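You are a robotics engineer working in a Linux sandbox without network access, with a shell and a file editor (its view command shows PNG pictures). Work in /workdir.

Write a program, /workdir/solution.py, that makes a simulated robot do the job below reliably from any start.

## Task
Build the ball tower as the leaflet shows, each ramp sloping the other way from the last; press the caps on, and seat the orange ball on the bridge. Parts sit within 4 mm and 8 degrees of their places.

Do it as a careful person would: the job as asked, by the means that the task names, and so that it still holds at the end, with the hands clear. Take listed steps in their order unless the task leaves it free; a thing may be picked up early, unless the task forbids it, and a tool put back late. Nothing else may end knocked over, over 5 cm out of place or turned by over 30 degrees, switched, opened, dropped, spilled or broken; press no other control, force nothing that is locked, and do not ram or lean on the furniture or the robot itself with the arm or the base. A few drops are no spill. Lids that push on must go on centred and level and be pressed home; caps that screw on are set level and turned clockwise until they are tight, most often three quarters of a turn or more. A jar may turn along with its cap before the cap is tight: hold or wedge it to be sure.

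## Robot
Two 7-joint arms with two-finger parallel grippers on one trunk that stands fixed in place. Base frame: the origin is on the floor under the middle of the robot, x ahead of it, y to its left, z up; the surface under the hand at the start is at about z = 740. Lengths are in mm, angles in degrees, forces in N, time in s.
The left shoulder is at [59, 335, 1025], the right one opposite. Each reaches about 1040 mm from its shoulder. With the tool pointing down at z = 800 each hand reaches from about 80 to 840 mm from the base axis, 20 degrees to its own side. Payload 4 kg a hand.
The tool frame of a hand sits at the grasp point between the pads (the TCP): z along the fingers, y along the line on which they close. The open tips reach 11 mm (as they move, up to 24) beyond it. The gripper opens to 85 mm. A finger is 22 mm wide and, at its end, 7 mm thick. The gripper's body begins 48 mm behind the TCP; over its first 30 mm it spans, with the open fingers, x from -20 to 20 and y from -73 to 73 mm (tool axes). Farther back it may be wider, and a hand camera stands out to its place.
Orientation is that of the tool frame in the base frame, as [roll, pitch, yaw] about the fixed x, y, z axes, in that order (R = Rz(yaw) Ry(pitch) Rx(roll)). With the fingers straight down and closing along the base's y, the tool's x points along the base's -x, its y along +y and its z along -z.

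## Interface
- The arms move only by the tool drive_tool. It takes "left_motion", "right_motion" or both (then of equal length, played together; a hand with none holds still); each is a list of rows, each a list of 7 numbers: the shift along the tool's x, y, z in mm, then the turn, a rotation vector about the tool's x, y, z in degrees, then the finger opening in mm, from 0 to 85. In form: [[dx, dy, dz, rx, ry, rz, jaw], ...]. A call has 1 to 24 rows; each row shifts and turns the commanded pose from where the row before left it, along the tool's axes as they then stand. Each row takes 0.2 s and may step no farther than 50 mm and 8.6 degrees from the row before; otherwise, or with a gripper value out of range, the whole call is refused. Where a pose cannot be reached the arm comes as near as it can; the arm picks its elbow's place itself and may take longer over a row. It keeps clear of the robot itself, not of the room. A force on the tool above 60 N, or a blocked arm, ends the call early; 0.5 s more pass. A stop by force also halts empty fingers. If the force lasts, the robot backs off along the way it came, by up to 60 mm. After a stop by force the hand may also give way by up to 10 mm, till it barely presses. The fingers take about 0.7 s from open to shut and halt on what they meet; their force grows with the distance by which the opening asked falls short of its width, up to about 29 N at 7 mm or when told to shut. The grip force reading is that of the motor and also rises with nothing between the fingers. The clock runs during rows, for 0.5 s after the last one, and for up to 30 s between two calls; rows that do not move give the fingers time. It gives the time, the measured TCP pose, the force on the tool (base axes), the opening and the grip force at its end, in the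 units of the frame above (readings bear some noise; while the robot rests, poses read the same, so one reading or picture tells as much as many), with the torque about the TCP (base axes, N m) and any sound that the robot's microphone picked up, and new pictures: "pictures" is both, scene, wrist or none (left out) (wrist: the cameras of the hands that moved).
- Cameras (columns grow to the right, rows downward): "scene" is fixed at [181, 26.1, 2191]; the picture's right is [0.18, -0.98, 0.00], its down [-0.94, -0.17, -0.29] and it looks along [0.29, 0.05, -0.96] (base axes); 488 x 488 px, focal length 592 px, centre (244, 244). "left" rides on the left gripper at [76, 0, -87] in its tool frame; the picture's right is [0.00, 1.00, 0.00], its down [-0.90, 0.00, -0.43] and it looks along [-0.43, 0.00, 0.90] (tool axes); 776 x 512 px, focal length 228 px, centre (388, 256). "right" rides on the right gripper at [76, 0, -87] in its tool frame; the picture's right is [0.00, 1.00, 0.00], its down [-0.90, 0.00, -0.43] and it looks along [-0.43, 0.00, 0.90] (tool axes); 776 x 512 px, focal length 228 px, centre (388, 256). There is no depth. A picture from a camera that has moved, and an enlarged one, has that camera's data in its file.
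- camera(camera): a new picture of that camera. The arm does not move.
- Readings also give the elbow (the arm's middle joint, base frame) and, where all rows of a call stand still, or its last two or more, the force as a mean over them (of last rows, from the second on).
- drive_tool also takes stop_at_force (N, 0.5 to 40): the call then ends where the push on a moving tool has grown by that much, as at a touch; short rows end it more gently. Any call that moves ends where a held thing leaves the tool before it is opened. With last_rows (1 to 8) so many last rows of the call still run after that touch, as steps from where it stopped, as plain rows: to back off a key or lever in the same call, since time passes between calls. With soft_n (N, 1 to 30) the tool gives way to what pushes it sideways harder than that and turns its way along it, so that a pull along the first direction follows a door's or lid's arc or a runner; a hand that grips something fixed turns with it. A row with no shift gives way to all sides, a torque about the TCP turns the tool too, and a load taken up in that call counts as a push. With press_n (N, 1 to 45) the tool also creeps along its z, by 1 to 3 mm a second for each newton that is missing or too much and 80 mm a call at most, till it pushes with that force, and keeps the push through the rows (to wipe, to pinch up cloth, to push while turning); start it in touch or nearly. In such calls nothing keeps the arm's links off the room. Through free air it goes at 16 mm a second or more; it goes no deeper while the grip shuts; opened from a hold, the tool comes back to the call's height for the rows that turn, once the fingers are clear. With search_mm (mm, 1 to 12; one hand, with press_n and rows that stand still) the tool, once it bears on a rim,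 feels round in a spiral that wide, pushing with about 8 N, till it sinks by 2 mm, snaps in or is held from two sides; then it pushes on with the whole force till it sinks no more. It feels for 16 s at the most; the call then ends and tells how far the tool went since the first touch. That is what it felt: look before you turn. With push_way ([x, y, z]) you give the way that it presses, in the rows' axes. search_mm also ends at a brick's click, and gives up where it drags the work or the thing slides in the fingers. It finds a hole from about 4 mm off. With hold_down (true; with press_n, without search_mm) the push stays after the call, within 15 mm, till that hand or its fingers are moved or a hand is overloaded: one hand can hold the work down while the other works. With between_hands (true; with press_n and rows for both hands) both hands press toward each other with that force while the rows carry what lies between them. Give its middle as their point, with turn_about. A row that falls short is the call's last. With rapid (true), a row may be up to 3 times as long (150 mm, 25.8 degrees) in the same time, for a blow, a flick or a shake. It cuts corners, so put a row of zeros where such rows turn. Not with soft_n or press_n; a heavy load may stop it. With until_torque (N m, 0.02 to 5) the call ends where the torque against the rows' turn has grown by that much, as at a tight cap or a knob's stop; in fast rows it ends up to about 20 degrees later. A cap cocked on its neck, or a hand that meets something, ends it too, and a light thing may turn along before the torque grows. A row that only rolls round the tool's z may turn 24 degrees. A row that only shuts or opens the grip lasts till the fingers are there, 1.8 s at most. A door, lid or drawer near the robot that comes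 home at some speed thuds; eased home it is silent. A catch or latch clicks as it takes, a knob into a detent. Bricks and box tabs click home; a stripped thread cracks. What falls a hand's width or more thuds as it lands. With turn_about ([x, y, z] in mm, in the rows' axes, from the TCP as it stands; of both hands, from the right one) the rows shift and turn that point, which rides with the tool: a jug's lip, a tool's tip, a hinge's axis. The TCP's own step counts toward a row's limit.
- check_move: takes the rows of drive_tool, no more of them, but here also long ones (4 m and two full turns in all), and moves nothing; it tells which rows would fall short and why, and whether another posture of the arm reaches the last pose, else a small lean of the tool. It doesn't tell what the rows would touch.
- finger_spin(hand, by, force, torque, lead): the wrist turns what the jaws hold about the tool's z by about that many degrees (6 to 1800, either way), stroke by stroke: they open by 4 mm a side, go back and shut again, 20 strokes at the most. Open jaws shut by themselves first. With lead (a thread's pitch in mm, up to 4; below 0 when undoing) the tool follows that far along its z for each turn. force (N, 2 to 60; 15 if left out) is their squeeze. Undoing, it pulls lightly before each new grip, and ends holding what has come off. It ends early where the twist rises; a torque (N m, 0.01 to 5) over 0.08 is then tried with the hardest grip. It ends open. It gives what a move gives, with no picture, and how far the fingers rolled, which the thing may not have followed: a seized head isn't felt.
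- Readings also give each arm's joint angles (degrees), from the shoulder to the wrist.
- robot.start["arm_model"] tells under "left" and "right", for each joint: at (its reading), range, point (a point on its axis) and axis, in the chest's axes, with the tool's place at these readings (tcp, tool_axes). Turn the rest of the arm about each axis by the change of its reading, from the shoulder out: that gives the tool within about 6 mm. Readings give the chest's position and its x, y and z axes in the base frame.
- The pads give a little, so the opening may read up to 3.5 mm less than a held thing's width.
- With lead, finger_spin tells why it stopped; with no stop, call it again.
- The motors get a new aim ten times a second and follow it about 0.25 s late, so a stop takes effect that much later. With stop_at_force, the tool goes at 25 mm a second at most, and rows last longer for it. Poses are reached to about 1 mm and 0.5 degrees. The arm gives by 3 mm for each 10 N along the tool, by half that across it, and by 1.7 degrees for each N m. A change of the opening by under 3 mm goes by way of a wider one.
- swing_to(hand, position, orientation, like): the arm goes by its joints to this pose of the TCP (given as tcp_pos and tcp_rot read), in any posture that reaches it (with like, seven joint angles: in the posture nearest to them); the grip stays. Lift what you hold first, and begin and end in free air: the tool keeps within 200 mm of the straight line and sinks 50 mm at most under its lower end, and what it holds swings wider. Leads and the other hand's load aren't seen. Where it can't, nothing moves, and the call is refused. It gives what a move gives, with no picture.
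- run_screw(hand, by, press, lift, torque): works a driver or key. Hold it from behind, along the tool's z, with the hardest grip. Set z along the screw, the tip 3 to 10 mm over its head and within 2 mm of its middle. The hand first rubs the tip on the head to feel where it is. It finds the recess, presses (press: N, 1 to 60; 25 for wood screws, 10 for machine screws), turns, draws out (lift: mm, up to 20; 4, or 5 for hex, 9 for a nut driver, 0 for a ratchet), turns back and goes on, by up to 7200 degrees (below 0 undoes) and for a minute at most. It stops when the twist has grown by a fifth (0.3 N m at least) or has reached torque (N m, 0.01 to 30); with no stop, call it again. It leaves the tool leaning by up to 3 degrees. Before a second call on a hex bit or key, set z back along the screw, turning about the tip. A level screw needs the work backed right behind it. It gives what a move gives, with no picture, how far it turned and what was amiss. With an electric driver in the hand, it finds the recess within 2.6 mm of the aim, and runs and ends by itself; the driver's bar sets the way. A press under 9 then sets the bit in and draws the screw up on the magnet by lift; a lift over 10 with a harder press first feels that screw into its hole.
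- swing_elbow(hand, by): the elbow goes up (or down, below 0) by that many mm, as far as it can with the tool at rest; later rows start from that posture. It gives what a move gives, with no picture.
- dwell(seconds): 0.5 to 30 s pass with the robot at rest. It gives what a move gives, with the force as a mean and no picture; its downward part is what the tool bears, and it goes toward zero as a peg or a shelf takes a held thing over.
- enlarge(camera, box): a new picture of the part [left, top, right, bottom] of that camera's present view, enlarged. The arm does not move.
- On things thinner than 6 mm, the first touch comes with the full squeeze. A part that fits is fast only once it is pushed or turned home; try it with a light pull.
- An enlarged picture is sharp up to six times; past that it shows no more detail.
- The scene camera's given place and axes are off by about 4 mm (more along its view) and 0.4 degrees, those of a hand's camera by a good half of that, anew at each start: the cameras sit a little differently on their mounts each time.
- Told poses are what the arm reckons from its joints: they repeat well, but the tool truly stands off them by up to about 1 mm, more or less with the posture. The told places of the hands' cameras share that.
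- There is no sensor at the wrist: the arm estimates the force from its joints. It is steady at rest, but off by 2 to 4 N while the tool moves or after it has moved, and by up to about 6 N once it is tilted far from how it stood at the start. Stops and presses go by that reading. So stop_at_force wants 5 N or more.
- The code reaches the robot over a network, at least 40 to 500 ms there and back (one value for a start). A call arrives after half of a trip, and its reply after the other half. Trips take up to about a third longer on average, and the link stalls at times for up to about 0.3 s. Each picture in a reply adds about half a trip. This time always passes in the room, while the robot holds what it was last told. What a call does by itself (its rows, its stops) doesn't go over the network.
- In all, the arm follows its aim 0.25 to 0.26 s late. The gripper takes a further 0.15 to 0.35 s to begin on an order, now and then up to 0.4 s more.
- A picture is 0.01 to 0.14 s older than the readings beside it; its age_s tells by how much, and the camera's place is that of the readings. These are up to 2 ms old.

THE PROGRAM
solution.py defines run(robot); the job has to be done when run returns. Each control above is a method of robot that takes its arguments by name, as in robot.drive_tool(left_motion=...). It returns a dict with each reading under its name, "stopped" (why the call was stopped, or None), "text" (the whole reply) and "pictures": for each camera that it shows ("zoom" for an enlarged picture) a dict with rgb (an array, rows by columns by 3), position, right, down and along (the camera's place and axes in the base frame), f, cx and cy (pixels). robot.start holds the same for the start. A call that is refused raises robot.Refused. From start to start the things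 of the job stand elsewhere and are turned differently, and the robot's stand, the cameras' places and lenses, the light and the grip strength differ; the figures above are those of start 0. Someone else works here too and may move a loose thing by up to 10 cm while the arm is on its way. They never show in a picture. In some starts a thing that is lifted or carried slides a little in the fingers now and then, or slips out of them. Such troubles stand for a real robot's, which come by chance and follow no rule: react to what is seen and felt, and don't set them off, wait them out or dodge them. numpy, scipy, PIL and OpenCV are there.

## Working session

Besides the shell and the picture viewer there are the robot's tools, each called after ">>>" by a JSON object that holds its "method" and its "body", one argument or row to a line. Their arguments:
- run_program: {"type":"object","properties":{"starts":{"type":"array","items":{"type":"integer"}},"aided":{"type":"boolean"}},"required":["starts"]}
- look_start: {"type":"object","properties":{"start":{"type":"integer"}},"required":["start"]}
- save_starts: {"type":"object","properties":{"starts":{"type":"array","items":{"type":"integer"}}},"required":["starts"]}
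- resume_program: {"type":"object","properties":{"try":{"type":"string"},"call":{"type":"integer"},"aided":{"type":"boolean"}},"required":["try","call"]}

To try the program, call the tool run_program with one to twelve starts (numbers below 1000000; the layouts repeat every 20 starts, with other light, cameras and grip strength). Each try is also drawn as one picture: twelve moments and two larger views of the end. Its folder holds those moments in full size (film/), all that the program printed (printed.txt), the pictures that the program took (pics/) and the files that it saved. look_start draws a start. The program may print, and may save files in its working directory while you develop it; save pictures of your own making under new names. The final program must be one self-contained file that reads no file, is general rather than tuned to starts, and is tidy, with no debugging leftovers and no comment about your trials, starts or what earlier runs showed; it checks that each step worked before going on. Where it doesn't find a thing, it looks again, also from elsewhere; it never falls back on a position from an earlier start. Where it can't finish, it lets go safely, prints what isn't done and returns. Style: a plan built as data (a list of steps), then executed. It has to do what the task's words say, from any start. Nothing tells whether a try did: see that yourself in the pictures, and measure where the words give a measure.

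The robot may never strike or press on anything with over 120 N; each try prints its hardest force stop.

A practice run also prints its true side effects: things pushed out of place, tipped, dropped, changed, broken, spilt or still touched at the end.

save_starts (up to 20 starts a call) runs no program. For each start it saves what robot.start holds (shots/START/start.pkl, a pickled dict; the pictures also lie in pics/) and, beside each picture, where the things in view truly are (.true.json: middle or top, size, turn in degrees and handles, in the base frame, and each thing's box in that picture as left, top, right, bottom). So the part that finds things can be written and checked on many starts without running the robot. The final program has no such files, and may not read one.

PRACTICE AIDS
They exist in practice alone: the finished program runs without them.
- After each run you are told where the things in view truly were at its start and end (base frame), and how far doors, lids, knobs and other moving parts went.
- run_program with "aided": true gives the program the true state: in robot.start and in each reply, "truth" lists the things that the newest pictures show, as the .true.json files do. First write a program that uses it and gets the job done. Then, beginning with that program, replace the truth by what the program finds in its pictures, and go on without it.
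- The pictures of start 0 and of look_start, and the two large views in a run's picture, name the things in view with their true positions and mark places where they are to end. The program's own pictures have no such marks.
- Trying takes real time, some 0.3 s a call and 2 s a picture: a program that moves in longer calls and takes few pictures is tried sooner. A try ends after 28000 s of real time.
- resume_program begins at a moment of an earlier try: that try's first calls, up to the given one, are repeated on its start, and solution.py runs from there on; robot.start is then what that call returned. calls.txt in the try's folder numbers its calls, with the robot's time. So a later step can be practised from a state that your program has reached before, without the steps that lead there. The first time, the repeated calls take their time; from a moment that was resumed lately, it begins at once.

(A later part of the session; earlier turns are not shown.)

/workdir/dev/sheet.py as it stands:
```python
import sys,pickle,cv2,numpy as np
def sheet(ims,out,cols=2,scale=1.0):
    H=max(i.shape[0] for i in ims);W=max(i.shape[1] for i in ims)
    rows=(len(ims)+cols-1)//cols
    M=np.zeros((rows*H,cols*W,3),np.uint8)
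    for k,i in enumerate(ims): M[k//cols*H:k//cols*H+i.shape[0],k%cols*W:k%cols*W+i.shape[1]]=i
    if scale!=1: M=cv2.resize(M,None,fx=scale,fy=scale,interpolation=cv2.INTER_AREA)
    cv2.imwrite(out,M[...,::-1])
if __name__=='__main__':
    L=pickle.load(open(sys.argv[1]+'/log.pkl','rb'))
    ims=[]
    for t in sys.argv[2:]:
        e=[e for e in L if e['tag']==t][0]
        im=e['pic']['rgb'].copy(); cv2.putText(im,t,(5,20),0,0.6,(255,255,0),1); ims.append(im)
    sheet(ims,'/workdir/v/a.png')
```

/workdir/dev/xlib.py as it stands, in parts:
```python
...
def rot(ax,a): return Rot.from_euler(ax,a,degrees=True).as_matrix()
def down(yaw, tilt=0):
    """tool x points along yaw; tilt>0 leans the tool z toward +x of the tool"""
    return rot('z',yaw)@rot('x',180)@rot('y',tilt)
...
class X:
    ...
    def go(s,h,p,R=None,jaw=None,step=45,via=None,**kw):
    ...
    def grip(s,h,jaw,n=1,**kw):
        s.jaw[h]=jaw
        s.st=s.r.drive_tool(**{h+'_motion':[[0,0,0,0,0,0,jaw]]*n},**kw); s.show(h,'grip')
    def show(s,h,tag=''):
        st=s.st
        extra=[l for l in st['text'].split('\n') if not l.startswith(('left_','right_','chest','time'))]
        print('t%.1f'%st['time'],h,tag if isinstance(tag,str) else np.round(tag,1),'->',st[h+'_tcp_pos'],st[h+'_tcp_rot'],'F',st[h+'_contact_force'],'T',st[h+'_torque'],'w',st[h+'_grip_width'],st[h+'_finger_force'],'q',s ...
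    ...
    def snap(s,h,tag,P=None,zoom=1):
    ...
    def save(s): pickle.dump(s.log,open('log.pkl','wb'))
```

View /workdir/v/a.png

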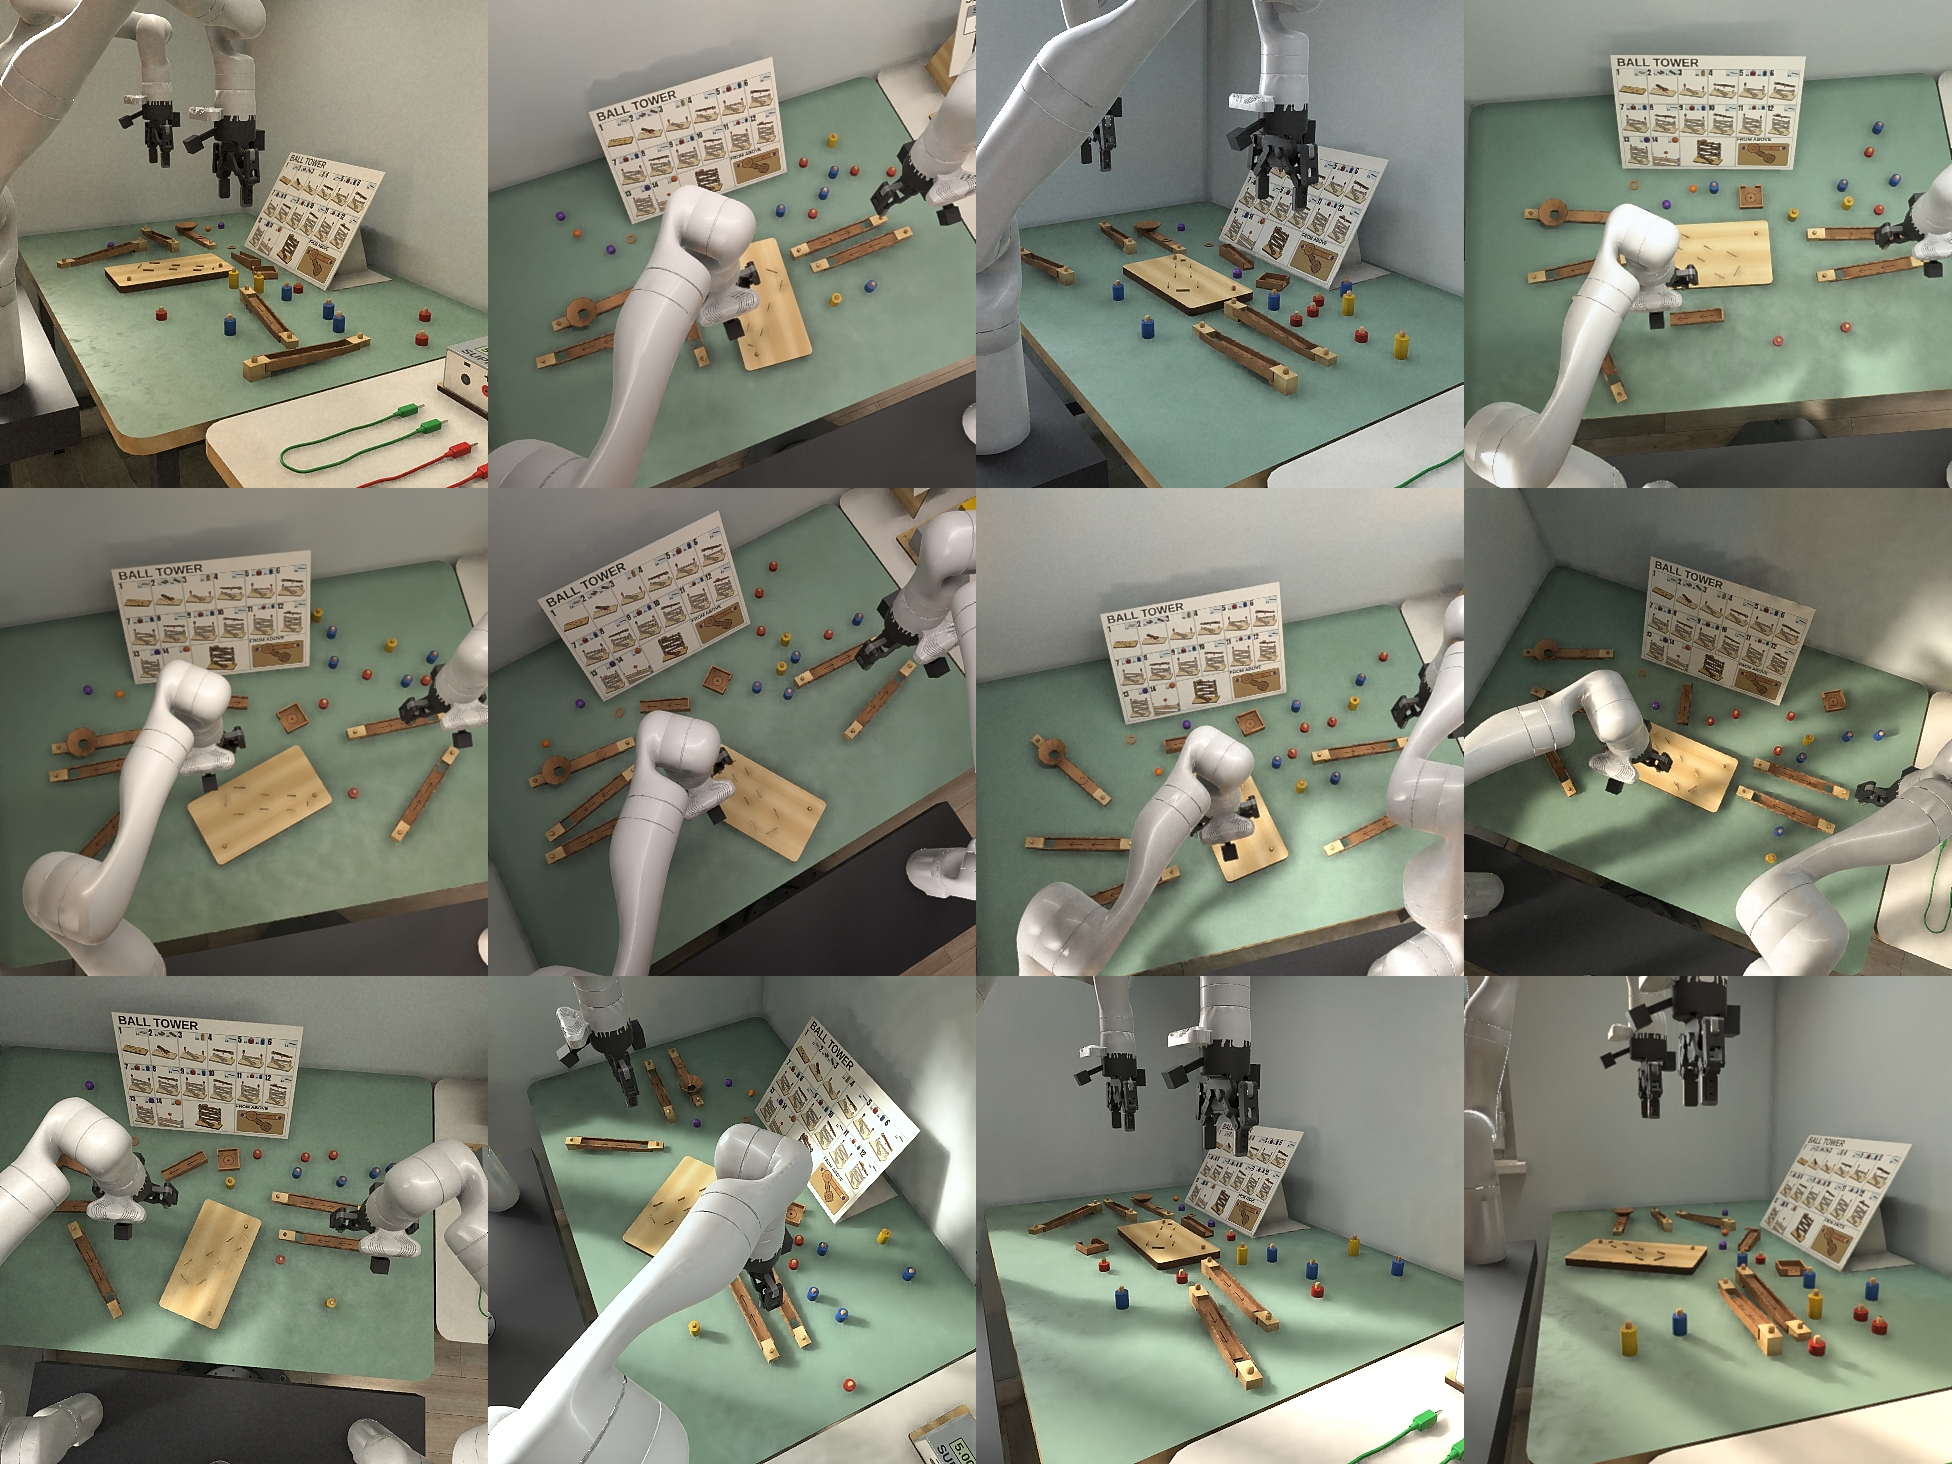

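```bash
cd /workdir; cat > dev/e2.py <<'EOF'
def run(robot):
    x=X(robot); L='left'; Rr='right'
    D=down(180)
    x.go(Rr,[330,-300,900],D); x.snap(Rr,'f85',[388,340],2.4)
    for w in (60,23,0):
        x.go(Rr,[330,-300,775],D,jaw=w); x.grip(Rr,w,3); x.snap(Rr,'f%d'%w,[388,320],4)
        x.go(Rr,[330,-300,750],D,step=3,stop_at_force=6)
        x.st=robot.dwell(seconds=0.5); x.show(Rr,'dwell')
    x.go(Rr,[330,-300,900],D,jaw=45)
    # yellow pillar
    x.go(L,[450,350,1050])
    x.go(Rr,[435,-31,860],D); x.snap(Rr,'yel_pre',[435,-31,764],5)
    x.go(Rr,[435,-31,772],D,step=25); x.snap(Rr,'yel_at',[388,320],4)
    x.grip(Rr,0); x.snap(Rr,'yel_held0',[388,320],4)
    x.go(Rr,[450,-50,950],D); x.snap(Rr,'yel_held',[388,320],4)
    # left camera looks at it from the side
    Rl=down(90,-55)
    x.go(L,[450,230,1000],down(90,0)); x.go(L,[450,130,990],down(90,-55))
    x.snap(L,'yel_side',[450,-50,945],6)
    x.go(Rr,[450,-50,950],rot('x',60)@D); x.snap(L,'yel_below',[450,-40,945],6)
    x.go(Rr,[450,-50,950],D)
    x.go(L,[450,300,1000],down(90,0))
    x.go(Rr,[435,-31,860],D); x.go(Rr,[435,-31,772],D,step=25); x.grip(Rr,45,3); x.go(Rr,[435,-31,860],D)
    # ramp
    G=down(92)
    x.go(Rr,[507,-184,880],G,jaw=45); x.snap(Rr,'ramp_pre')
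    x.go(Rr,[507,-184,771],G,step=25); x.grip(Rr,0); x.snap(Rr,'ramp_held0')
    x.go(Rr,[507,-184,850],G)
    x.go(Rr,[480,-100,950],down(180)); x.snap(Rr,'ramp_held'); x.snap(Rr,'ramp_held_z',[388,100],3)
    x.go(L,[480,130,985],down(90,-55)); x.snap(L,'ramp_side',[480,-100,940],3)
    x.snap(L,'ramp_side_a',[380,-100,935],6); x.snap(L,'ramp_side_b',[580,-100,935],6)
    x.go(Rr,[480,-100,950],rot('x',60)@D); x.snap(L,'ramp_below',[480,-80,940],3)
    x.snap(L,'ramp_below_a',[380,-80,940],6); x.snap(L,'ramp_below_b',[580,-80,940],6)
    x.save()
EOF
cat dev/xlib.py dev/e2.py > solution.py
```

```text
(no output)
```

>>> {"method": "run_program", "body": {
  "starts": [0]
}}

```text
start 0: the program ran to its end; ended at 68 s after 55 calls; force stops 0; side effects: tower ramp is still touched; picture: runs/004_start0/film.png
truly, at the start (base frame, mm): tower base middle [557.0, 115.0, 755.0], turned -90.0 degrees; run-out middle [684.0, 91.0, 754.0], turned -98.0 degrees; catch pad middle [418.0, 192.0, 749.0], turned -82.0 degrees; yellow pillar middle [435.0, -31.0, 764.0], turned -87.0 degrees; yellow pillar middle [730.0, -214.0, 764.0], turned 157.0 degrees; tower ramp middle [418.0, 427.0, 759.0], turned 56.0 degrees; blue pillar middle [713.0, -360.0, 760.0], turned 102.0 degrees; red pillar middle [376.0, 11.0, 753.0], turned 123.0 degrees; tower ramp middle [507.0, -184.0, 759.0], turned -88.0 degrees; blue pillar middle [664.0, -141.0, 760.0], turned 32.0 degrees; red pillar middle [825.0, -244.0, 753.0], turned -25.0 degrees; tower ramp middle [550.0, 455.0, 759.0], turned -89.0 degrees; blue pillar middle [755.0, -130.0, 760.0], turned 99.0 degrees; red pillar middle [399.0, -156.0, 753.0], turned 159.0 degrees; tower ramp middle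 [588.0, -215.0, 759.0], turned -86.0 degrees; blue pillar middle [681.0, -217.0, 760.0], turned -69.0 degrees
truly, at the end (base frame, mm): tower base middle [557.0, 115.0, 755.0], turned -90.0 degrees; run-out middle [684.0, 91.0, 754.0], turned -98.0 degrees; catch pad middle [418.0, 192.0, 749.0], turned -82.0 degrees; yellow pillar middle [434.0, -31.0, 764.0], turned -86.0 degrees; yellow pillar middle [730.0, -214.0, 764.0], turned 157.0 degrees; tower ramp middle [418.0, 427.0, 759.0], turned 56.0 degrees; blue pillar middle [713.0, -360.0, 760.0], turned 102.0 degrees; red pillar middle [376.0, 11.0, 753.0], turned 123.0 degrees; tower ramp middle [478.0, -90.0, 944.0], turned 0.0 degrees; blue pillar middle [664.0, -141.0, 760.0], turned 32.0 degrees; red pillar middle [825.0, -244.0, 753.0], turned -25.0 degrees; tower ramp middle [550.0, 455.0, 759.0], turned -89.0 degrees; blue pillar middle [755.0, -130.0, 760.0], turned 99.0 degrees; red pillar middle [399.0, -156.0, 753.0], turned 159.0 degrees; tower ramp middle [588.0, -215.0, 759.0], turned -86.0 degrees; blue pillar middle [681.0, -217.0, 760.0], turned -69.0 degrees
13] w 44.8 0.0 q [15.6, 50.1, -37.3, 98.2, 40.0, 46.0, 108.4] el [370.1, -249.9, 1298.0] None ["right joints allow a turn about the tool's z of: [360.0, -90.0]"]
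t48.8 right [435 -31 860] -> [436.0, -31.1, 860.3] [179.9, 0.3, 179.8] F [-0.3, 0.6, -1.2] T [0.16, -0.12, -0.12] w 44.8 0.1 q [12.2, 42.3, -43.1, 94.4, 33.6, 56.7, 112.9] el [334.9, -278.1, 1339.2] None ["right joints allow a turn about the tool's z of: [360.0, -90.0]"]
t52.5 right [ 507 -184  880] -> [506.4, -182.6, 880.5] [-179.9, 0.0, 92.2] F [-0.3, -0.1, -1.7] T [0.13, -0.16, 0.04] w 44.8 0.1 q [3.7, 34.0, -22.2, 95.3, 15.1, 53.7, 60.7] el [293.0, -321.0, 1375.1] None ["right joints allow a turn about the tool's z of: [300.0, -160.0]"]
t55.2 right [ 507 -184  771] -> [507.5, -185.7, 771.0] [-179.9, 0.0, 92.2] F [0.5, 1.0, -0.4] T [-0.28, 0.08, -0.02] w 44.8 0.0 q [6.2, 44.4, -17.8, 100.7, 20.2, 38.1, 56.9] el [351.9, -303.9, 1326.9] None ["right joints allow a turn about the tool's z of: [300.0, -150.0]"]
t57.1 right grip -> [507.4, -185.7, 770.8] [-179.9, 0.0, 91.8] F [1.0, 0.1, -1.2] T [-0.02, 0.12, -0.04] w 28.9 29.2 q [6.3, 44.4, -17.7, 100.7, 20.1, 38.1, 56.6] el [351.9, -303.9, 1326.9] None ["right joints allow a turn about the tool's z of: [300.0, -150.0]"]
t59.3 right [ 507 -184  850] -> [507.0, -183.8, 849.3] [-179.9, 0.0, 91.8] F [0.2, 0.4, -0.9] T [-0.04, -0.05, 0.13] w 28.9 28.6 q [4.1, 36.8, -21.4, 97.3, 16.7, 49.2, 59.2] el [310.1, -318.0, 1363.0] None ["right joints allow a turn about the tool's z of: [300.0, -150.0]"]
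t62.5 right [ 480 -100  950] -> [479.7, -99.2, 949.6] [-179.6, 0.1, -179.6] F [-0.7, -0.2, -1.5] T [0.19, -0.14, 0.14] w 28.9 28.7 q [1.1, 35.8, -46.5, 87.0, 27.4, 69.2, 128.3] el [301.8, -332.9, 1368.9] None ["right joints allow a turn about the tool's z of: [360.0, -80.0]"]
t64.0 left [480 130 985] -> [447.4, 172.6, 995.7] [-178.4, 36.2, 95.5] F [0.0, 1.8, 0.3] T [-0.38, 0.01, 0.04] w 85.3 0.0 q [-20.5, 98.9, -153.7, 107.7, 77.1, 116.8, 175.7] el [444.0, 491.9, 963.0] None ['left hand out of reach, approached as far as the arm can: row 1 (row 1: joint 6, 7 at its end (1 is at the shoulder); short by 17.0 mm and 6.0 degrees)', "left joints allow a turn about the tool's z of: [0.0, -360.0]"]
t67.1 right [ 480 -100  950] -> [479.4, -100.6, 950.5] [119.6, -0.1, 179.8] F [1.8, 0.2, 0.7] T [0.04, -0.1, 0.26] w 28.9 28.3 q [-47.9, 70.6, -81.8, 108.9, 17.3, 33.8, 158.6] el [316.0, -630.1, 1171.0] None ["right joints allow a turn about the tool's z of: [360.0, -60.0]"]
```

```bash
cd /workdir; head -32 runs/004_start0/printed.txt | cut -c1-330; python3 dev/sheet.py runs/004_start0 f23 yel_pre yel_at yel_held yel_side yel_below; cp v/a.png v/b.png; python3 dev/sheet.py runs/004_start0 ramp_held ramp_held_z ramp_side ramp_below ramp_below_a ramp_below_b
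```

```text
t1.8 right [ 330 -300  900] -> [329.2, -300.2, 899.7] [179.8, 0.1, -180.0] F [-0.2, 1.4, -0.6] T [-0.09, 0.14, 0.17] w 85.3 0.0 q [-31.5, 11.9, -42.8, 128.5, 11.7, 43.1, 160.8] el [127.2, -379.0, 1437.0] None ["right joints allow a turn about the tool's z of: [350.0, -100.0]"]
t3.6 right [ 330 -300  775] -> [329.3, -300.4, 774.9] [-179.9, -0.5, 180.0] F [-0.7, -0.6, -0.8] T [0.01, -0.05, 0.3] w 60.5 0.1 q [-9.2, 31.3, -20.1, 137.7, 38.9, 16.5, 134.0] el [273.0, -370.0, 1385.2] None ["right joints allow a turn about the tool's z of: [360.0, -80.0]"]
t4.9 right grip -> [329.6, -300.4, 774.9] [-179.8, -0.4, 180.0] F [-0.8, -1.1, -1.7] T [0.08, -0.04, 0.26] w 60.5 0.0 q [-9.0, 31.3, -19.9, 137.7, 39.0, 16.4, 133.9] el [273.0, -368.8, 1384.9] None ["right joints allow a turn about the tool's z of: [360.0, -80.0]"]
t7.3 right [ 330 -300  750] -> [331.0, -300.5, 758.7] [180.0, 0.0, 179.9] F [-0.7, -0.1, 1.0] T [-0.12, -0.14, 0.11] w 60.5 0.0 q [-4.5, 33.7, -13.9, 138.6, 42.7, 11.4, 130.7] el [291.0, -353.9, 1376.1] stopped in row 8 (right hand): the force on the tool changed by as much as was asked; the commanded pose now lies on the row's 
t8.5 right dwell -> [331.0, -300.4, 758.8] [180.0, 0.0, 179.9] F [-0.9, 0.3, 0.3] T [-0.18, -0.14, 0.15] w 60.5 0.1 q [-4.5, 33.7, -13.9, 138.6, 42.7, 11.4, 130.7] el [291.0, -353.9, 1376.1] None []
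t9.9 right [ 330 -300  775] -> [329.5, -299.7, 775.1] [180.0, 0.0, 179.9] F [-0.6, 0.4, -1.2] T [-0.01, -0.13, 0.0] w 23.2 0.0 q [-8.7, 31.1, -19.6, 138.1, 39.9, 15.7, 132.8] el [271.9, -368.2, 1386.1] None ["right joints allow a turn about the tool's z of: [360.0, -80.0]"]
t11.2 right grip -> [329.4, -299.7, 775.0] [180.0, 0.0, 179.9] F [-0.8, 0.8, -1.4] T [-0.04, -0.15, 0.01] w 23.2 0.1 q [-8.7, 31.2, -19.6, 138.1, 39.9, 15.7, 132.8] el [273.0, -367.8, 1386.0] None ["right joints allow a turn about the tool's z of: [360.0, -80.0]"]
t13.3 right [ 330 -300  750] -> [330.1, -300.1, 764.0] [180.0, 0.0, 179.9] F [0.3, 0.4, -0.4] T [-0.12, 0.05, 0.05] w 23.2 0.1 q [-5.9, 32.9, -15.9, 138.5, 42.3, 12.8, 130.9] el [285.0, -359.0, 1378.8] stopped in row 6 (right hand): the force on the tool changed by as much as was asked; the commanded pose now lies on the row's l
t14.5 right dwell -> [330.1, -300.1, 764.0] [180.0, 0.0, 179.9] F [0.3, 0.3, -0.8] T [-0.1, 0.07, 0.05] w 23.2 0.0 q [-5.9, 32.9, -15.9, 138.5, 42.3, 12.8, 130.9] el [285.0, -359.0, 1378.8] None []
t15.9 right [ 330 -300  775] -> [330.5, -299.8, 774.8] [-179.9, 0.1, -179.7] F [0.4, -0.7, -1.8] T [0.05, 0.15, 0.04] w 0.0 21.5 q [-8.9, 31.2, -19.8, 138.0, 40.5, 15.9, 132.7] el [273.1, -369.1, 1385.8] None ["right joints allow a turn about the tool's z of: [360.0, -80.0]"]
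t17.2 right grip -> [330.6, -299.8, 774.8] [-179.9, 0.1, -179.7] F [0.0, -0.4, -1.9] T [0.01, 0.08, 0.07] w 0.0 21.9 q [-8.9, 31.2, -19.8, 138.0, 40.5, 15.9, 132.7] el [273.1, -369.1, 1385.8] None ["right joints allow a turn about the tool's z of: [360.0, -80.0]"]
t19.3 right [ 330 -300  750] -> [330.0, -299.2, 763.8] [-179.9, 0.1, -179.7] F [-0.7, -0.1, 0.0] T [-0.02, -0.29, 0.19] w 0.0 21.6 q [-5.7, 32.9, -16.0, 138.6, 42.9, 12.8, 130.4] el [286.0, -358.0, 1379.0] stopped in row 6 (right hand): the force on the tool changed by as much as was asked; the commanded pose now lies on the row
t20.5 right dwell -> [330.0, -299.2, 763.8] [-179.9, 0.1, -179.7] F [-0.9, 0.0, -0.6] T [0.0, -0.31, 0.19] w 0.0 22.2 q [-5.7, 32.9, -15.9, 138.6, 42.9, 12.8, 130.3] el [286.0, -358.0, 1379.0] None []
t22.1 right [ 330 -300  900] -> [329.3, -300.0, 900.3] [-179.9, 0.1, 179.9] F [0.0, -0.6, -0.6] T [0.16, -0.02, 0.05] w 45.6 0.0 q [-35.5, 13.1, -48.4, 128.3, 14.4, 43.8, 157.4] el [129.0, -389.0, 1436.0] None ["right joints allow a turn about the tool's z of: [350.0, -100.0]"]
t23.7 left [ 450  350 1050] -> [449.5, 349.6, 1050.4] [-179.9, 0.1, 180.0] F [-1.9, 0.6, 0.7] T [-0.16, -0.26, -0.24] w 85.3 0.0 q [-27.1, 14.0, -30.6, 91.8, 7.2, 76.1, 175.5] el [145.0, 381.0, 1433.8] None ["left joints allow a turn about the tool's z of: [0.0, -360.0]"]
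t26.1 right [435 -31 860] -> [435.8, -31.1, 859.7] [-179.9, -0.2, 179.9] F [-0.7, -0.1, -0.9] T [0.03, -0.19, 0.27] w 45.6 0.0 q [15.8, 40.5, -36.7, 94.1, 28.2, 55.2, 117.6] el [322.1, -262.9, 1346.8] None ["right joints allow a turn about the tool's z of: [360.0, -90.0]"]
t27.9 right [435 -31 772] -> [435.0, -30.9, 772.3] [-179.9, 0.2, 179.9] F [-1.4, 1.0, -0.2] T [-0.13, -0.26, 0.1] w 45.6 0.0 q [19.1, 48.1, -31.3, 98.4, 34.6, 43.3, 112.2] el [356.0, -234.1, 1308.0] None ["right joints allow a turn about the tool's z of: [360.0, -90.0]"]
t30.1 right grip -> [434.9, -31.3, 772.1] [-179.9, 0.2, 179.9] F [-0.4, 0.2, -0.2] T [-0.15, -0.03, 0.05] w 22.7 28.6 q [19.1, 48.1, -31.2, 98.6, 34.6, 43.2, 112.1] el [356.0, -234.1, 1308.0] None ["right joints allow a turn about the tool's z of: [360.0, -90.0]"]
t31.9 right [450 -50 950] -> [450.3, -50.6, 950.0] [179.9, 0.0, 179.9] F [-0.5, -1.2, -2.0] T [0.09, -0.03, 0.03] w 22.7 29.2 q [10.1, 34.2, -41.6, 86.9, 23.7, 67.9, 124.2] el [291.0, -296.1, 1375.0] None ["right joints allow a turn about the tool's z of: [360.0, -80.0]"]
t35.1 left [ 450  230 1000] -> [449.4, 247.2, 1007.1] [179.9, 0.0, 103.7] F [1.1, 1.1, 1.4] T [-0.11, 0.32, -0.1] w 85.3 0.0 q [-26.5, 71.1, -121.7, 95.8, 65.3, 117.5, 175.5] el [408.0, 520.0, 1166.1] None ['left hand out of reach, approached as far as the arm can: row 11 (row 11: joint 6, 7 at its end (1 is at the shoulder); sh
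t37.0 left [450 130 990] -> [448.5, 166.4, 995.2] [-178.6, 37.9, 95.4] F [1.2, 2.5, 0.8] T [-0.19, 0.36, -0.1] w 85.3 0.0 q [-19.1, 100.5, -155.8, 108.4, 78.4, 117.5, 175.6] el [445.8, 482.0, 951.1] None ['left hand out of reach, approached as far as the arm can: row 6 (row 6: joint 6, 7 at its end (1 is at the shoulder); short 
t39.5 right [450 -50 950] -> [449.8, -51.0, 950.6] [119.9, 0.1, -179.9] F [1.1, -0.5, 0.1] T [0.06, -0.28, 0.03] w 22.7 28.7 q [-42.4, 66.3, -79.4, 114.7, 14.3, 23.7, 157.2] el [335.1, -596.0, 1200.1] None ["right joints allow a turn about the tool's z of: [360.0, -70.0]"]
t42.4 right [450 -50 950] -> [450.2, -49.6, 950.1] [180.0, 0.1, 179.8] F [-0.7, 0.1, -0.8] T [0.14, -0.17, 0.12] w 22.7 29.3 q [7.4, 36.1, -47.4, 86.7, 27.7, 69.3, 120.7] el [303.1, -306.0, 1367.1] None ["right joints allow a turn about the tool's z of: [360.0, -80.0]"]
t43.3 left [ 450  300 1000] -> [447.0, 175.1, 995.4] [-178.3, 35.3, 95.6] F [0.4, 1.5, 1.5] T [0.02, 0.09, -0.13] w 85.3 0.0 q [-20.5, 98.4, -153.5, 107.4, 76.8, 117.4, 175.5] el [444.0, 492.0, 966.0] None ['left hand out of reach, approached as far as the arm can: row 1 (row 1: joint 6, 7 at its end (1 is at the shoulder); shor
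t44.6 right [435 -31 860] -> [434.5, -30.4, 859.5] [180.0, 0.1, 179.9] F [0.8, 0.0, -1.6] T [0.1, 0.07, 0.13] w 22.7 29.0 q [12.5, 42.4, -43.0, 94.4, 33.4, 56.6, 113.0] el [334.9, -275.9, 1339.0] None ["right joints allow a turn about the tool's z of: [360.0, -90.0]"]
t46.0 right [435 -31 772] -> [434.1, -31.0, 772.2] [-180.0, -0.2, -179.7] F [-0.7, -0.6, 0.8] T [0.11, -0.14, 0.25] w 22.7 28.7 q [15.6, 50.1, -37.2, 98.3, 40.1, 45.9, 108.3] el [370.1, -249.9, 1298.0] None ["right joints allow a turn about the tool's z of: [360.0, -90.0]"]
t47.7 right grip -> [434.3, -31.2, 772.3] [-180.0, -0.2, -179.7] F [0.0, 0.2, -1.0] T [-0.01, -0.16, 0.13] w 44.8 0.0 q [15.6, 50.1, -37.3, 98.2, 40.0, 46.0, 108.4] el [370.1, -249.9, 1298.0] None ["right joints allow a turn about the tool's z of: [360.0, -90.0]"]
t48.8 right [435 -31 860] -> [436.0, -31.1, 860.3] [179.9, 0.3, 179.8] F [-0.3, 0.6, -1.2] T [0.16, -0.12, -0.12] w 44.8 0.1 q [12.2, 42.3, -43.1, 94.4, 33.6, 56.7, 112.9] el [334.9, -278.1, 1339.2] None ["right joints allow a turn about the tool's z of: [360.0, -90.0]"]
t52.5 right [ 507 -184  880] -> [506.4, -182.6, 880.5] [-179.9, 0.0, 92.2] F [-0.3, -0.1, -1.7] T [0.13, -0.16, 0.04] w 44.8 0.1 q [3.7, 34.0, -22.2, 95.3, 15.1, 53.7, 60.7] el [293.0, -321.0, 1375.1] None ["right joints allow a turn about the tool's z of: [300.0, -160.0]"]
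t55.2 right [ 507 -184  771] -> [507.5, -185.7, 771.0] [-179.9, 0.0, 92.2] F [0.5, 1.0, -0.4] T [-0.28, 0.08, -0.02] w 44.8 0.0 q [6.2, 44.4, -17.8, 100.7, 20.2, 38.1, 56.9] el [351.9, -303.9, 1326.9] None ["right joints allow a turn about the tool's z of: [300.0, -150.0]"]
t57.1 right grip -> [507.4, -185.7, 770.8] [-179.9, 0.0, 91.8] F [1.0, 0.1, -1.2] T [-0.02, 0.12, -0.04] w 28.9 29.2 q [6.3, 44.4, -17.7, 100.7, 20.1, 38.1, 56.6] el [351.9, -303.9, 1326.9] None ["right joints allow a turn about the tool's z of: [300.0, -150.0]"]
t59.3 right [ 507 -184  850] -> [507.0, -183.8, 849.3] [-179.9, 0.0, 91.8] F [0.2, 0.4, -0.9] T [-0.04, -0.05, 0.13] w 28.9 28.6 q [4.1, 36.8, -21.4, 97.3, 16.7, 49.2, 59.2] el [310.1, -318.0, 1363.0] None ["right joints allow a turn about the tool's z of: [300.0, -150.0]"]
```

View /workdir/v/b.png

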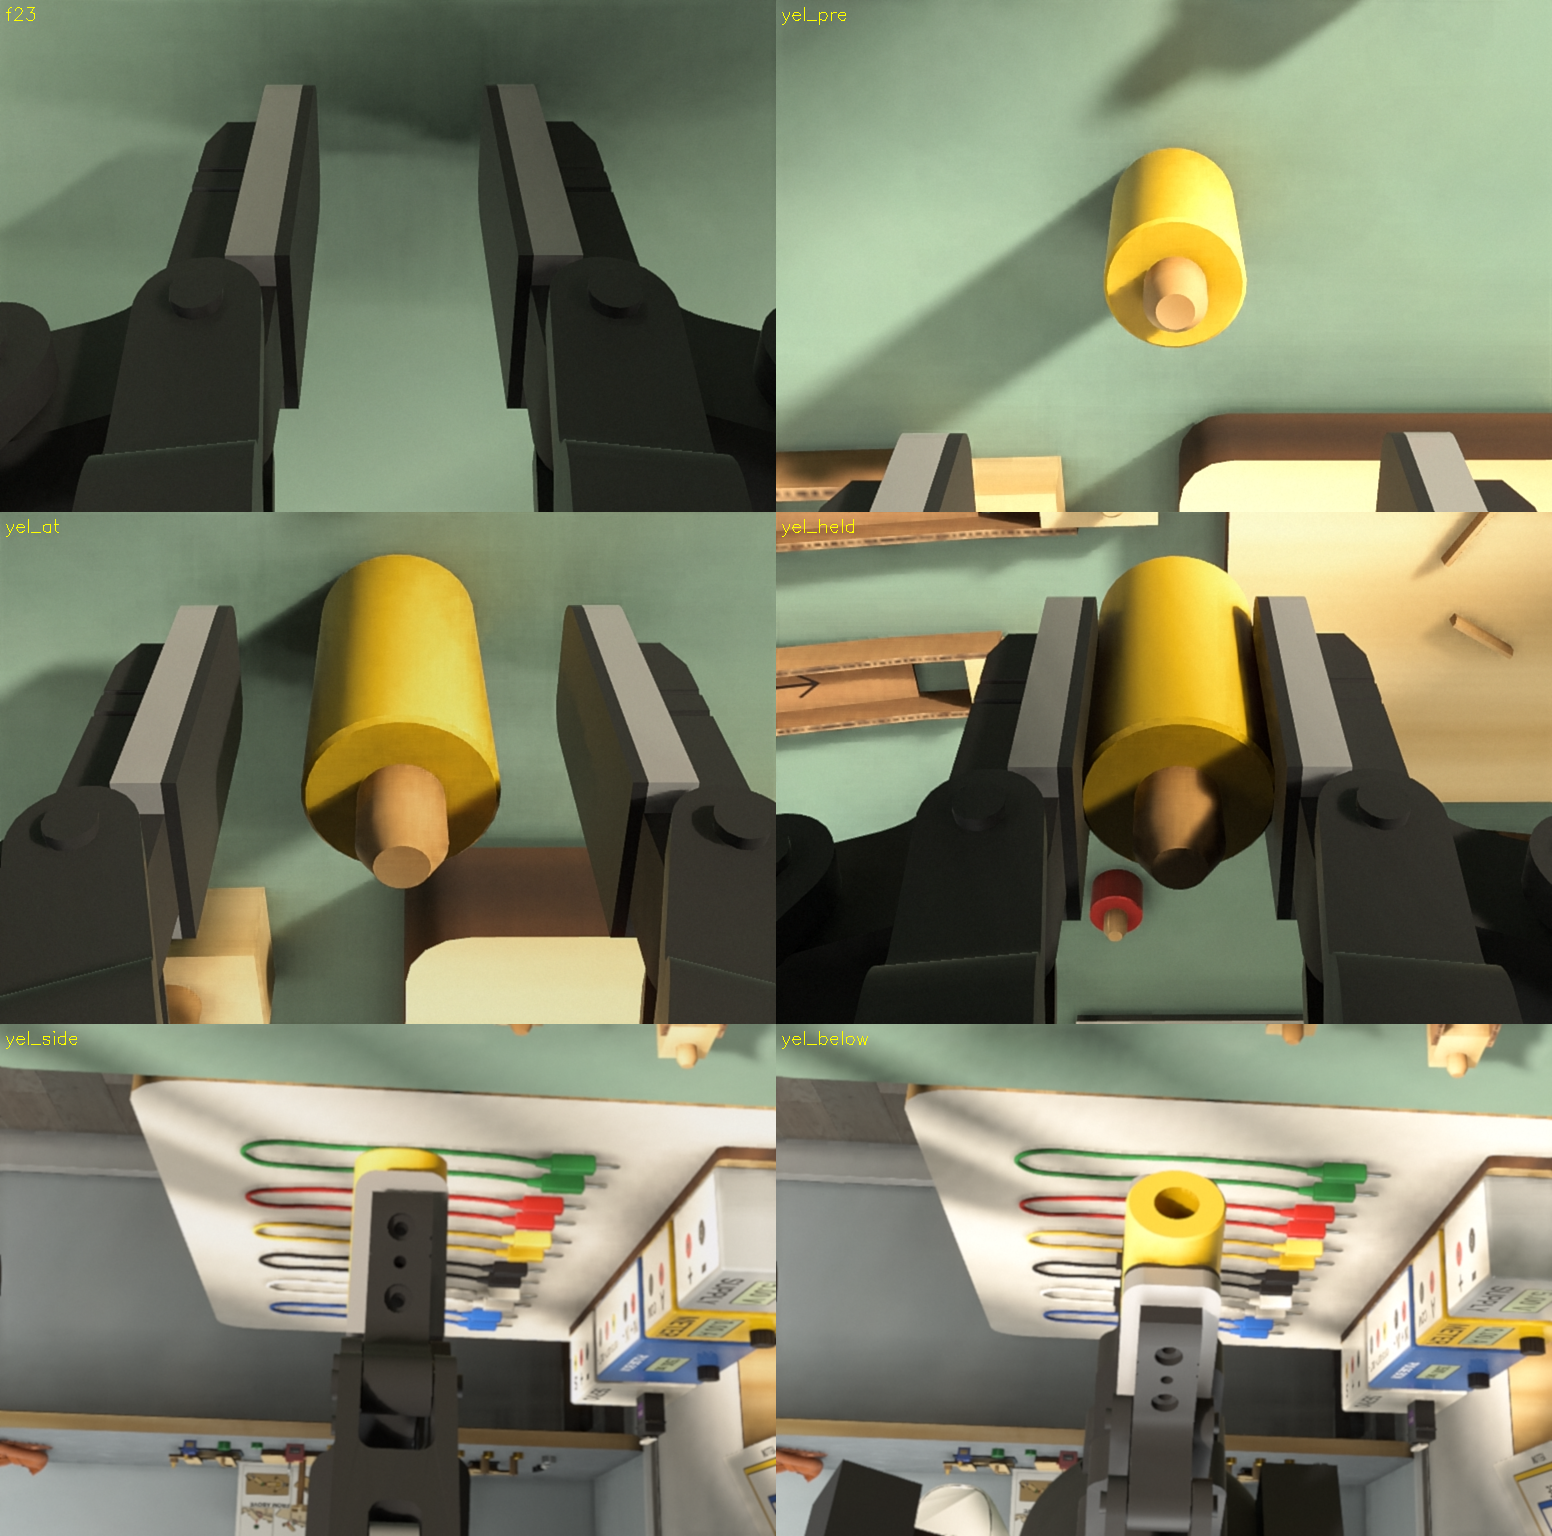

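View /workdir/v/a.png

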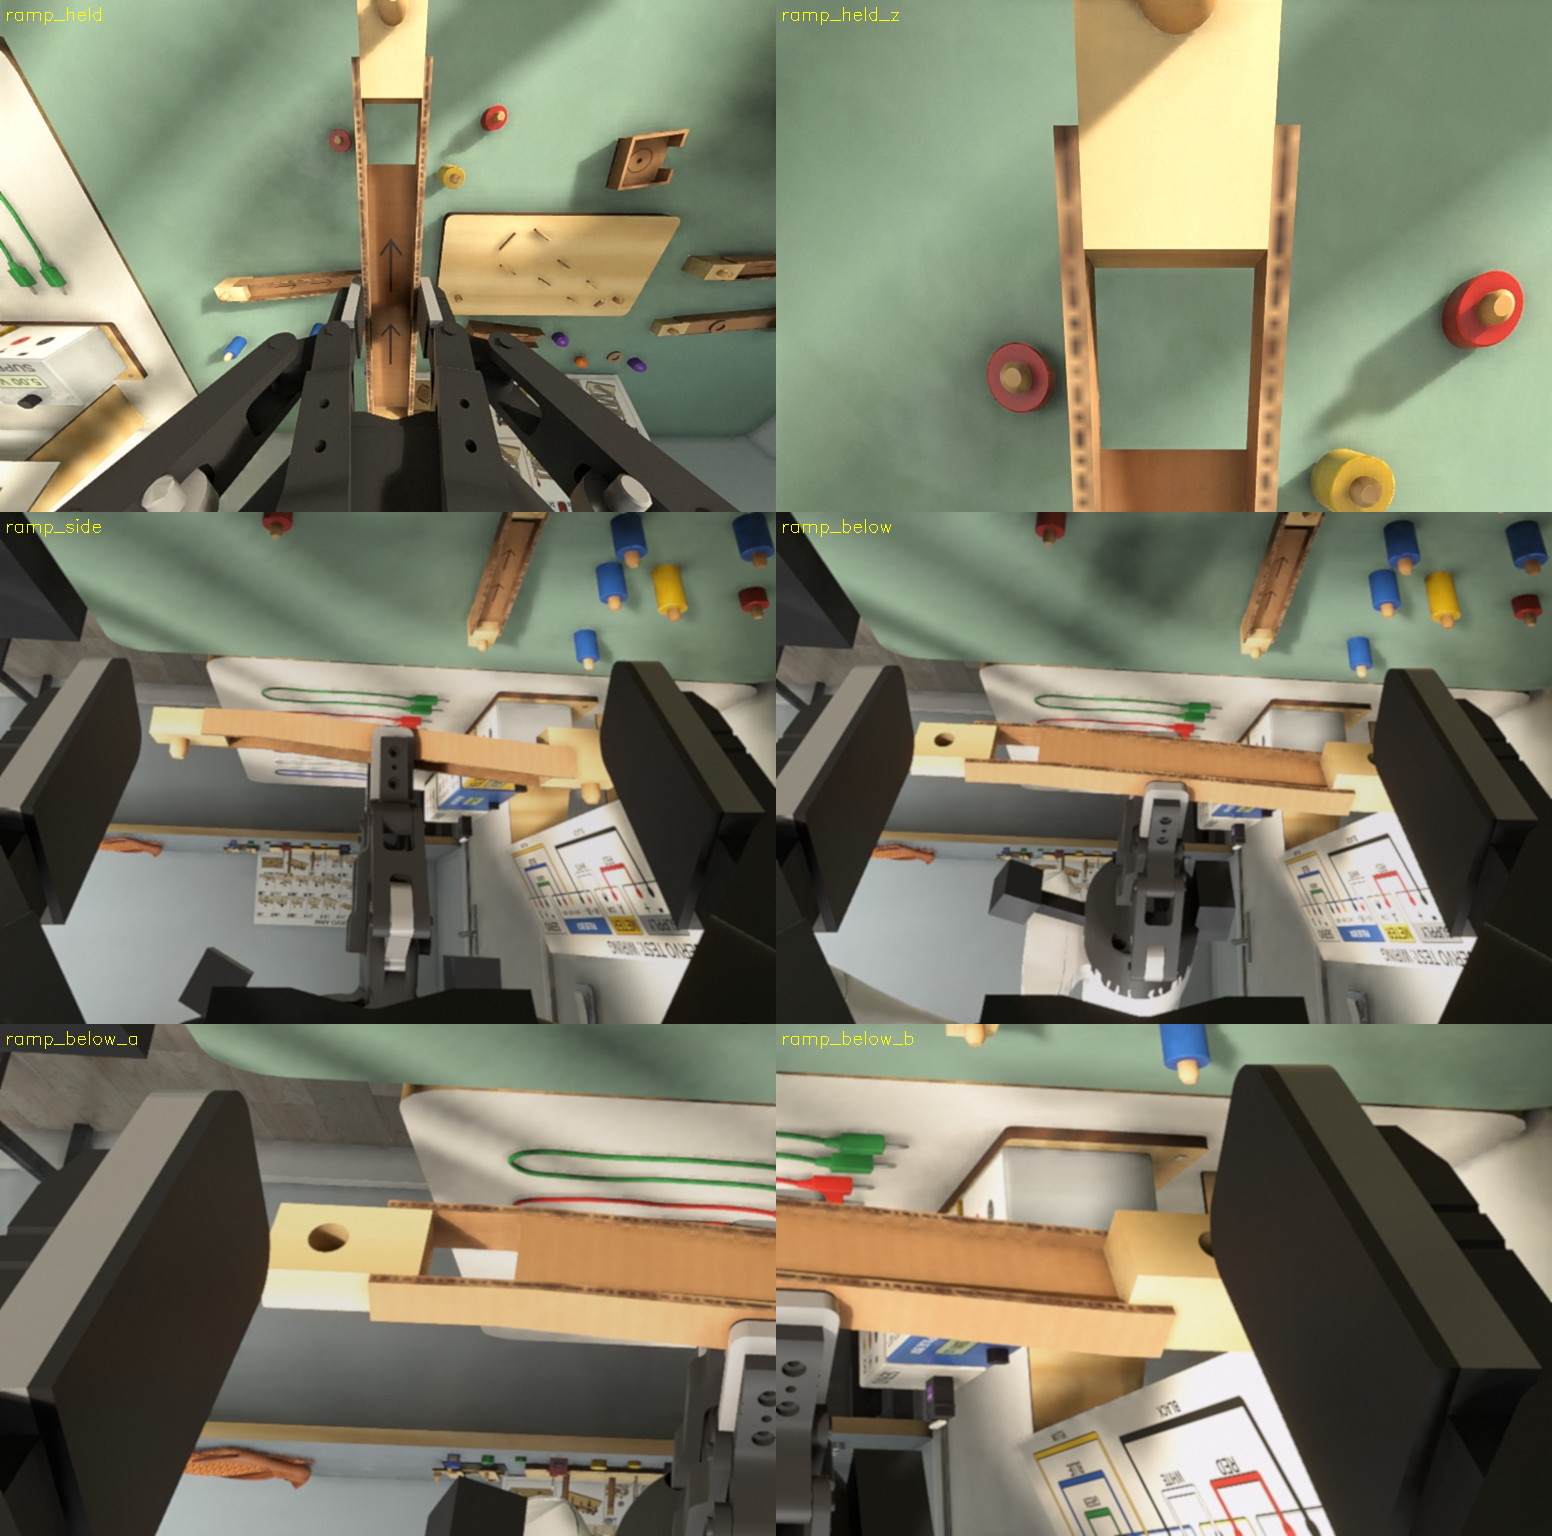

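```bash
cd /workdir; grep -m1 "stopped in" runs/004_start0/printed.txt | cut -c230-; grep -m2 "out of reach" runs/004_start0/printed.txt | cut -c200-; cat > dev/rect.py <<'EOF'
import numpy as np,cv2,pickle
def proj(pic,P):
    q=(np.asarray(P,float)-pic['position']); z=q@pic['along']
    return np.stack([pic['cx']+pic['f']*(q@pic['right'])/z,pic['cy']+pic['f']*(q@pic['down'])/z],-1)
def back(pic,uv,z):
    d=pic['along']+pic['right']*(uv[0]-pic['cx'])/pic['f']+pic['down']*(uv[1]-pic['cy'])/pic['f']
    return pic['position']+d*(z-pic['position'][2])/d[2]
def ray(pic,uv):
    d=pic['along']+pic['right']*(uv[0]-pic['cx'])/pic['f']+pic['down']*(uv[1]-pic['cy'])/pic['f']
    return d/np.linalg.norm(d)
def tri(obs):
    A=np.zeros((3,3));b=np.zeros(3)
    for pic,uv in obs:
        d=ray(pic,uv);M=np.eye(3)-np.outer(d,d);A+=M;b+=M@pic['position']
    return np.linalg.solve(A,b)
def load(run): return {e['tag']:e['pic'] for e in pickle.load(open(f'/workdir/runs/{run}/log.pkl','rb'))}
EOF
cd dev; python3 -c "
from rect import *
np.set_printoptions(precision=1,suppress=True)
P=load('003_start0')
def show(tag,z,pts,o=(0,0),yaw=0,c=(0,0)):
    a=np.radians(yaw);R=np.array([[np.cos(a),np.sin(a)],[-np.sin(a),np.cos(a)]])
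    print(tag,z,[tuple(np.round(R@(back(P[tag],(u-o[0],v-o[1]),z)[:2]-c),1).tolist()) for u,v in pts])
B=dict(yaw=-90,c=np.array([557,115]))
show('base_top',760,[(388,5),(388,438),(30,238),(745,290)],**B)
show('base_top',770,[(124,368),(662,370)],**B)
show('base_top',763,[(236,81),(204,163),(301,62),(364,113),(227,229),(288,267),(422,205),(466,236),(377,285),(419,313),(544,294),(581,322),(494,365),(533,392),(606,378),(591,400)],**B)
Q=dict(yaw=-89,c=np.array([550,455]))
show('ramp_top_a',754,[(275,641),(600,633),(546,834),(240,839),(377,612),(328,862)],o=(0,512),**Q)
show('ramp_top_a',764,[(502,735)],o=(0,512),**Q)
show('ramp_top_a',744,[(56,656),(34,839)],o=(0,512),**Q)
show('ramp_top_b',768,[(935,678),(1267,670),(1313,876),(1000,884),(1160,645),(1226,905)],o=(776,512),**Q)
show('ramp_top_b',778,[(1035,782)],o=(776,512),**Q)
show('ramp_top',751,[(235,257),(330,255),(394,254),(486,251)],**Q)
show('bridge_top_b',754,[(948,773),(1239,732),(1290,914),(1015,952),(1142,719),(1213,948)],o=(776,512))
show('bridge_top_b',764,[(1047,854)],o=(776,512))
show('catch_top',758,[(158,1070),(245,1494),(601,1444),(597,1329),(590,1148),(188,1094),(562,1031),(580,1426),(261,1470),(567,1152),(579,1331)],o=(0,1024),yaw=-82,c=np.array([418,192]))
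show('catch_top',744,[(397,1270),(312,1267),(482,1267),(397,1173)],o=(0,1024),yaw=-82,c=np.array([418,192]))
a=np.radians(-98);R=np.array([[np.cos(a),np.sin(a)],[-np.sin(a),np.cos(a)]])
for t,o in [((821,1135),(820,1204)),((1490,1242),(1508,1262)),((1449,1388),(1466,1381)),((1133,1268),(1130,1269)),((1376,1303),(1388,1287)),((975,1246),(965,1258)),((1235,1283),(1238,1277)),((841,1159),(839,1223)),((1465,1258),(1474,1271))]:
    p=tri([(P['runout_top'],(t[0]-776,t[1]-1024)),(P['runout_obl'],(o[0]-776,o[1]-1024))]);print(R@(p[:2]-[684,91]),p[2]-740)
"

```

```text
nd): the force on the tool changed by as much as was asked; the commanded pose now lies on the row's line, as far along as the tool got ["right joints allow a turn about the tool's z of: [360.0, -80.0]", "stopped in row 8 (right hand): the force on the tool changed by as much as was asked; the commanded pose now lies on the row's line, as far along as the tool got"]
] None ['left hand out of reach, approached as far as the arm can: row 11 (row 11: joint 6, 7 at its end (1 is at the shoulder); short by 8.0 mm and 6.0 degrees)', "left joints allow a turn about the tool's z of: [0.0, -360.0]"]
None ['left hand out of reach, approached as far as the arm can: row 6 (row 6: joint 6, 7 at its end (1 is at the shoulder); short by 7.0 mm and 4.0 degrees)', "left joints allow a turn about the tool's z of: [0.0, -360.0]"]
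base_top 760 [(0.2, -76.5), (0.1, 75.4), (141.2, -6.2), (-145.8, 12.6)]
base_top 770 [(109.9, 42.2), (-113.9, 42.9)]
base_top 763 [(53.4, -55.2), (68.2, -30.9), (30.3, -60.4), (8.7, -46.0), (62.4, -9.3), (39.9, 4.1), (-12.8, -17.4), (-30.1, -6.9), (4.6, 10.7), (-12.6, 21.3), (-63.0, 14.0), (-79.6, 24.7), (-45.1, 42.1), (-63.1, 53.7), (-93.9, 47.6), (-89.0, 57.2)]
ramp_top_a 754 [(-91.1, -11.8), (-131.0, -11.9), (-131.1, 11.0), (-91.3, 10.9), (-103.0, -14.7), (-103.4, 13.9)]
ramp_top_a 764 [(-115.9, -0.6)]
ramp_top_a 744 [(-67.4, -11.3), (-67.5, 10.8)]
ramp_top_b 768 [(125.1, -10.9), (86.0, -11.0), (86.0, 11.3), (125.1, 11.5), (97.8, -13.8), (97.6, 14.5)]
ramp_top_b 778 [(110.4, 0.3)]
ramp_top 751 [(50.0, 0.1), (19.0, 0.1), (-1.8, 0.1), (-31.6, -0.2)]
bridge_top_b 754 [(656.1, 338.3), (651.4, 377.3), (673.6, 379.9), (678.5, 341.2), (649.8, 365.1), (678.0, 368.6)]
bridge_top_b 764 [(665.4, 354.1)]
catch_top 758 [(26.2, -28.2), (26.4, 26.8), (-28.5, 26.9), (-28.6, 10.7), (-28.7, -11.8), (23.0, -25.1), (-25.7, -25.1), (-25.5, 23.8), (23.2, 23.5), (-25.6, -11.8), (-26.1, 10.6)]
catch_top 744 [(-1.3, -1.0), (11.6, -3.2), (-14.3, 0.4), (-3.0, -13.8)]
[ 60.3 -15. ] 23.509231272599777
[-61.6 -15.6] 14.580661571112955
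[-62.4  12.7] 13.570074442202895
[ 6.6 -1. ] 9.268743365686646
[-45.1  -1.2] 4.592534508038966
[37.6 -0.7] 12.06414718322651
[-14.5  -1. ] 7.454101709191718
[ 57.2 -11.9] 23.621160386938072
[-57.5 -12. ] 13.143087712316401
```

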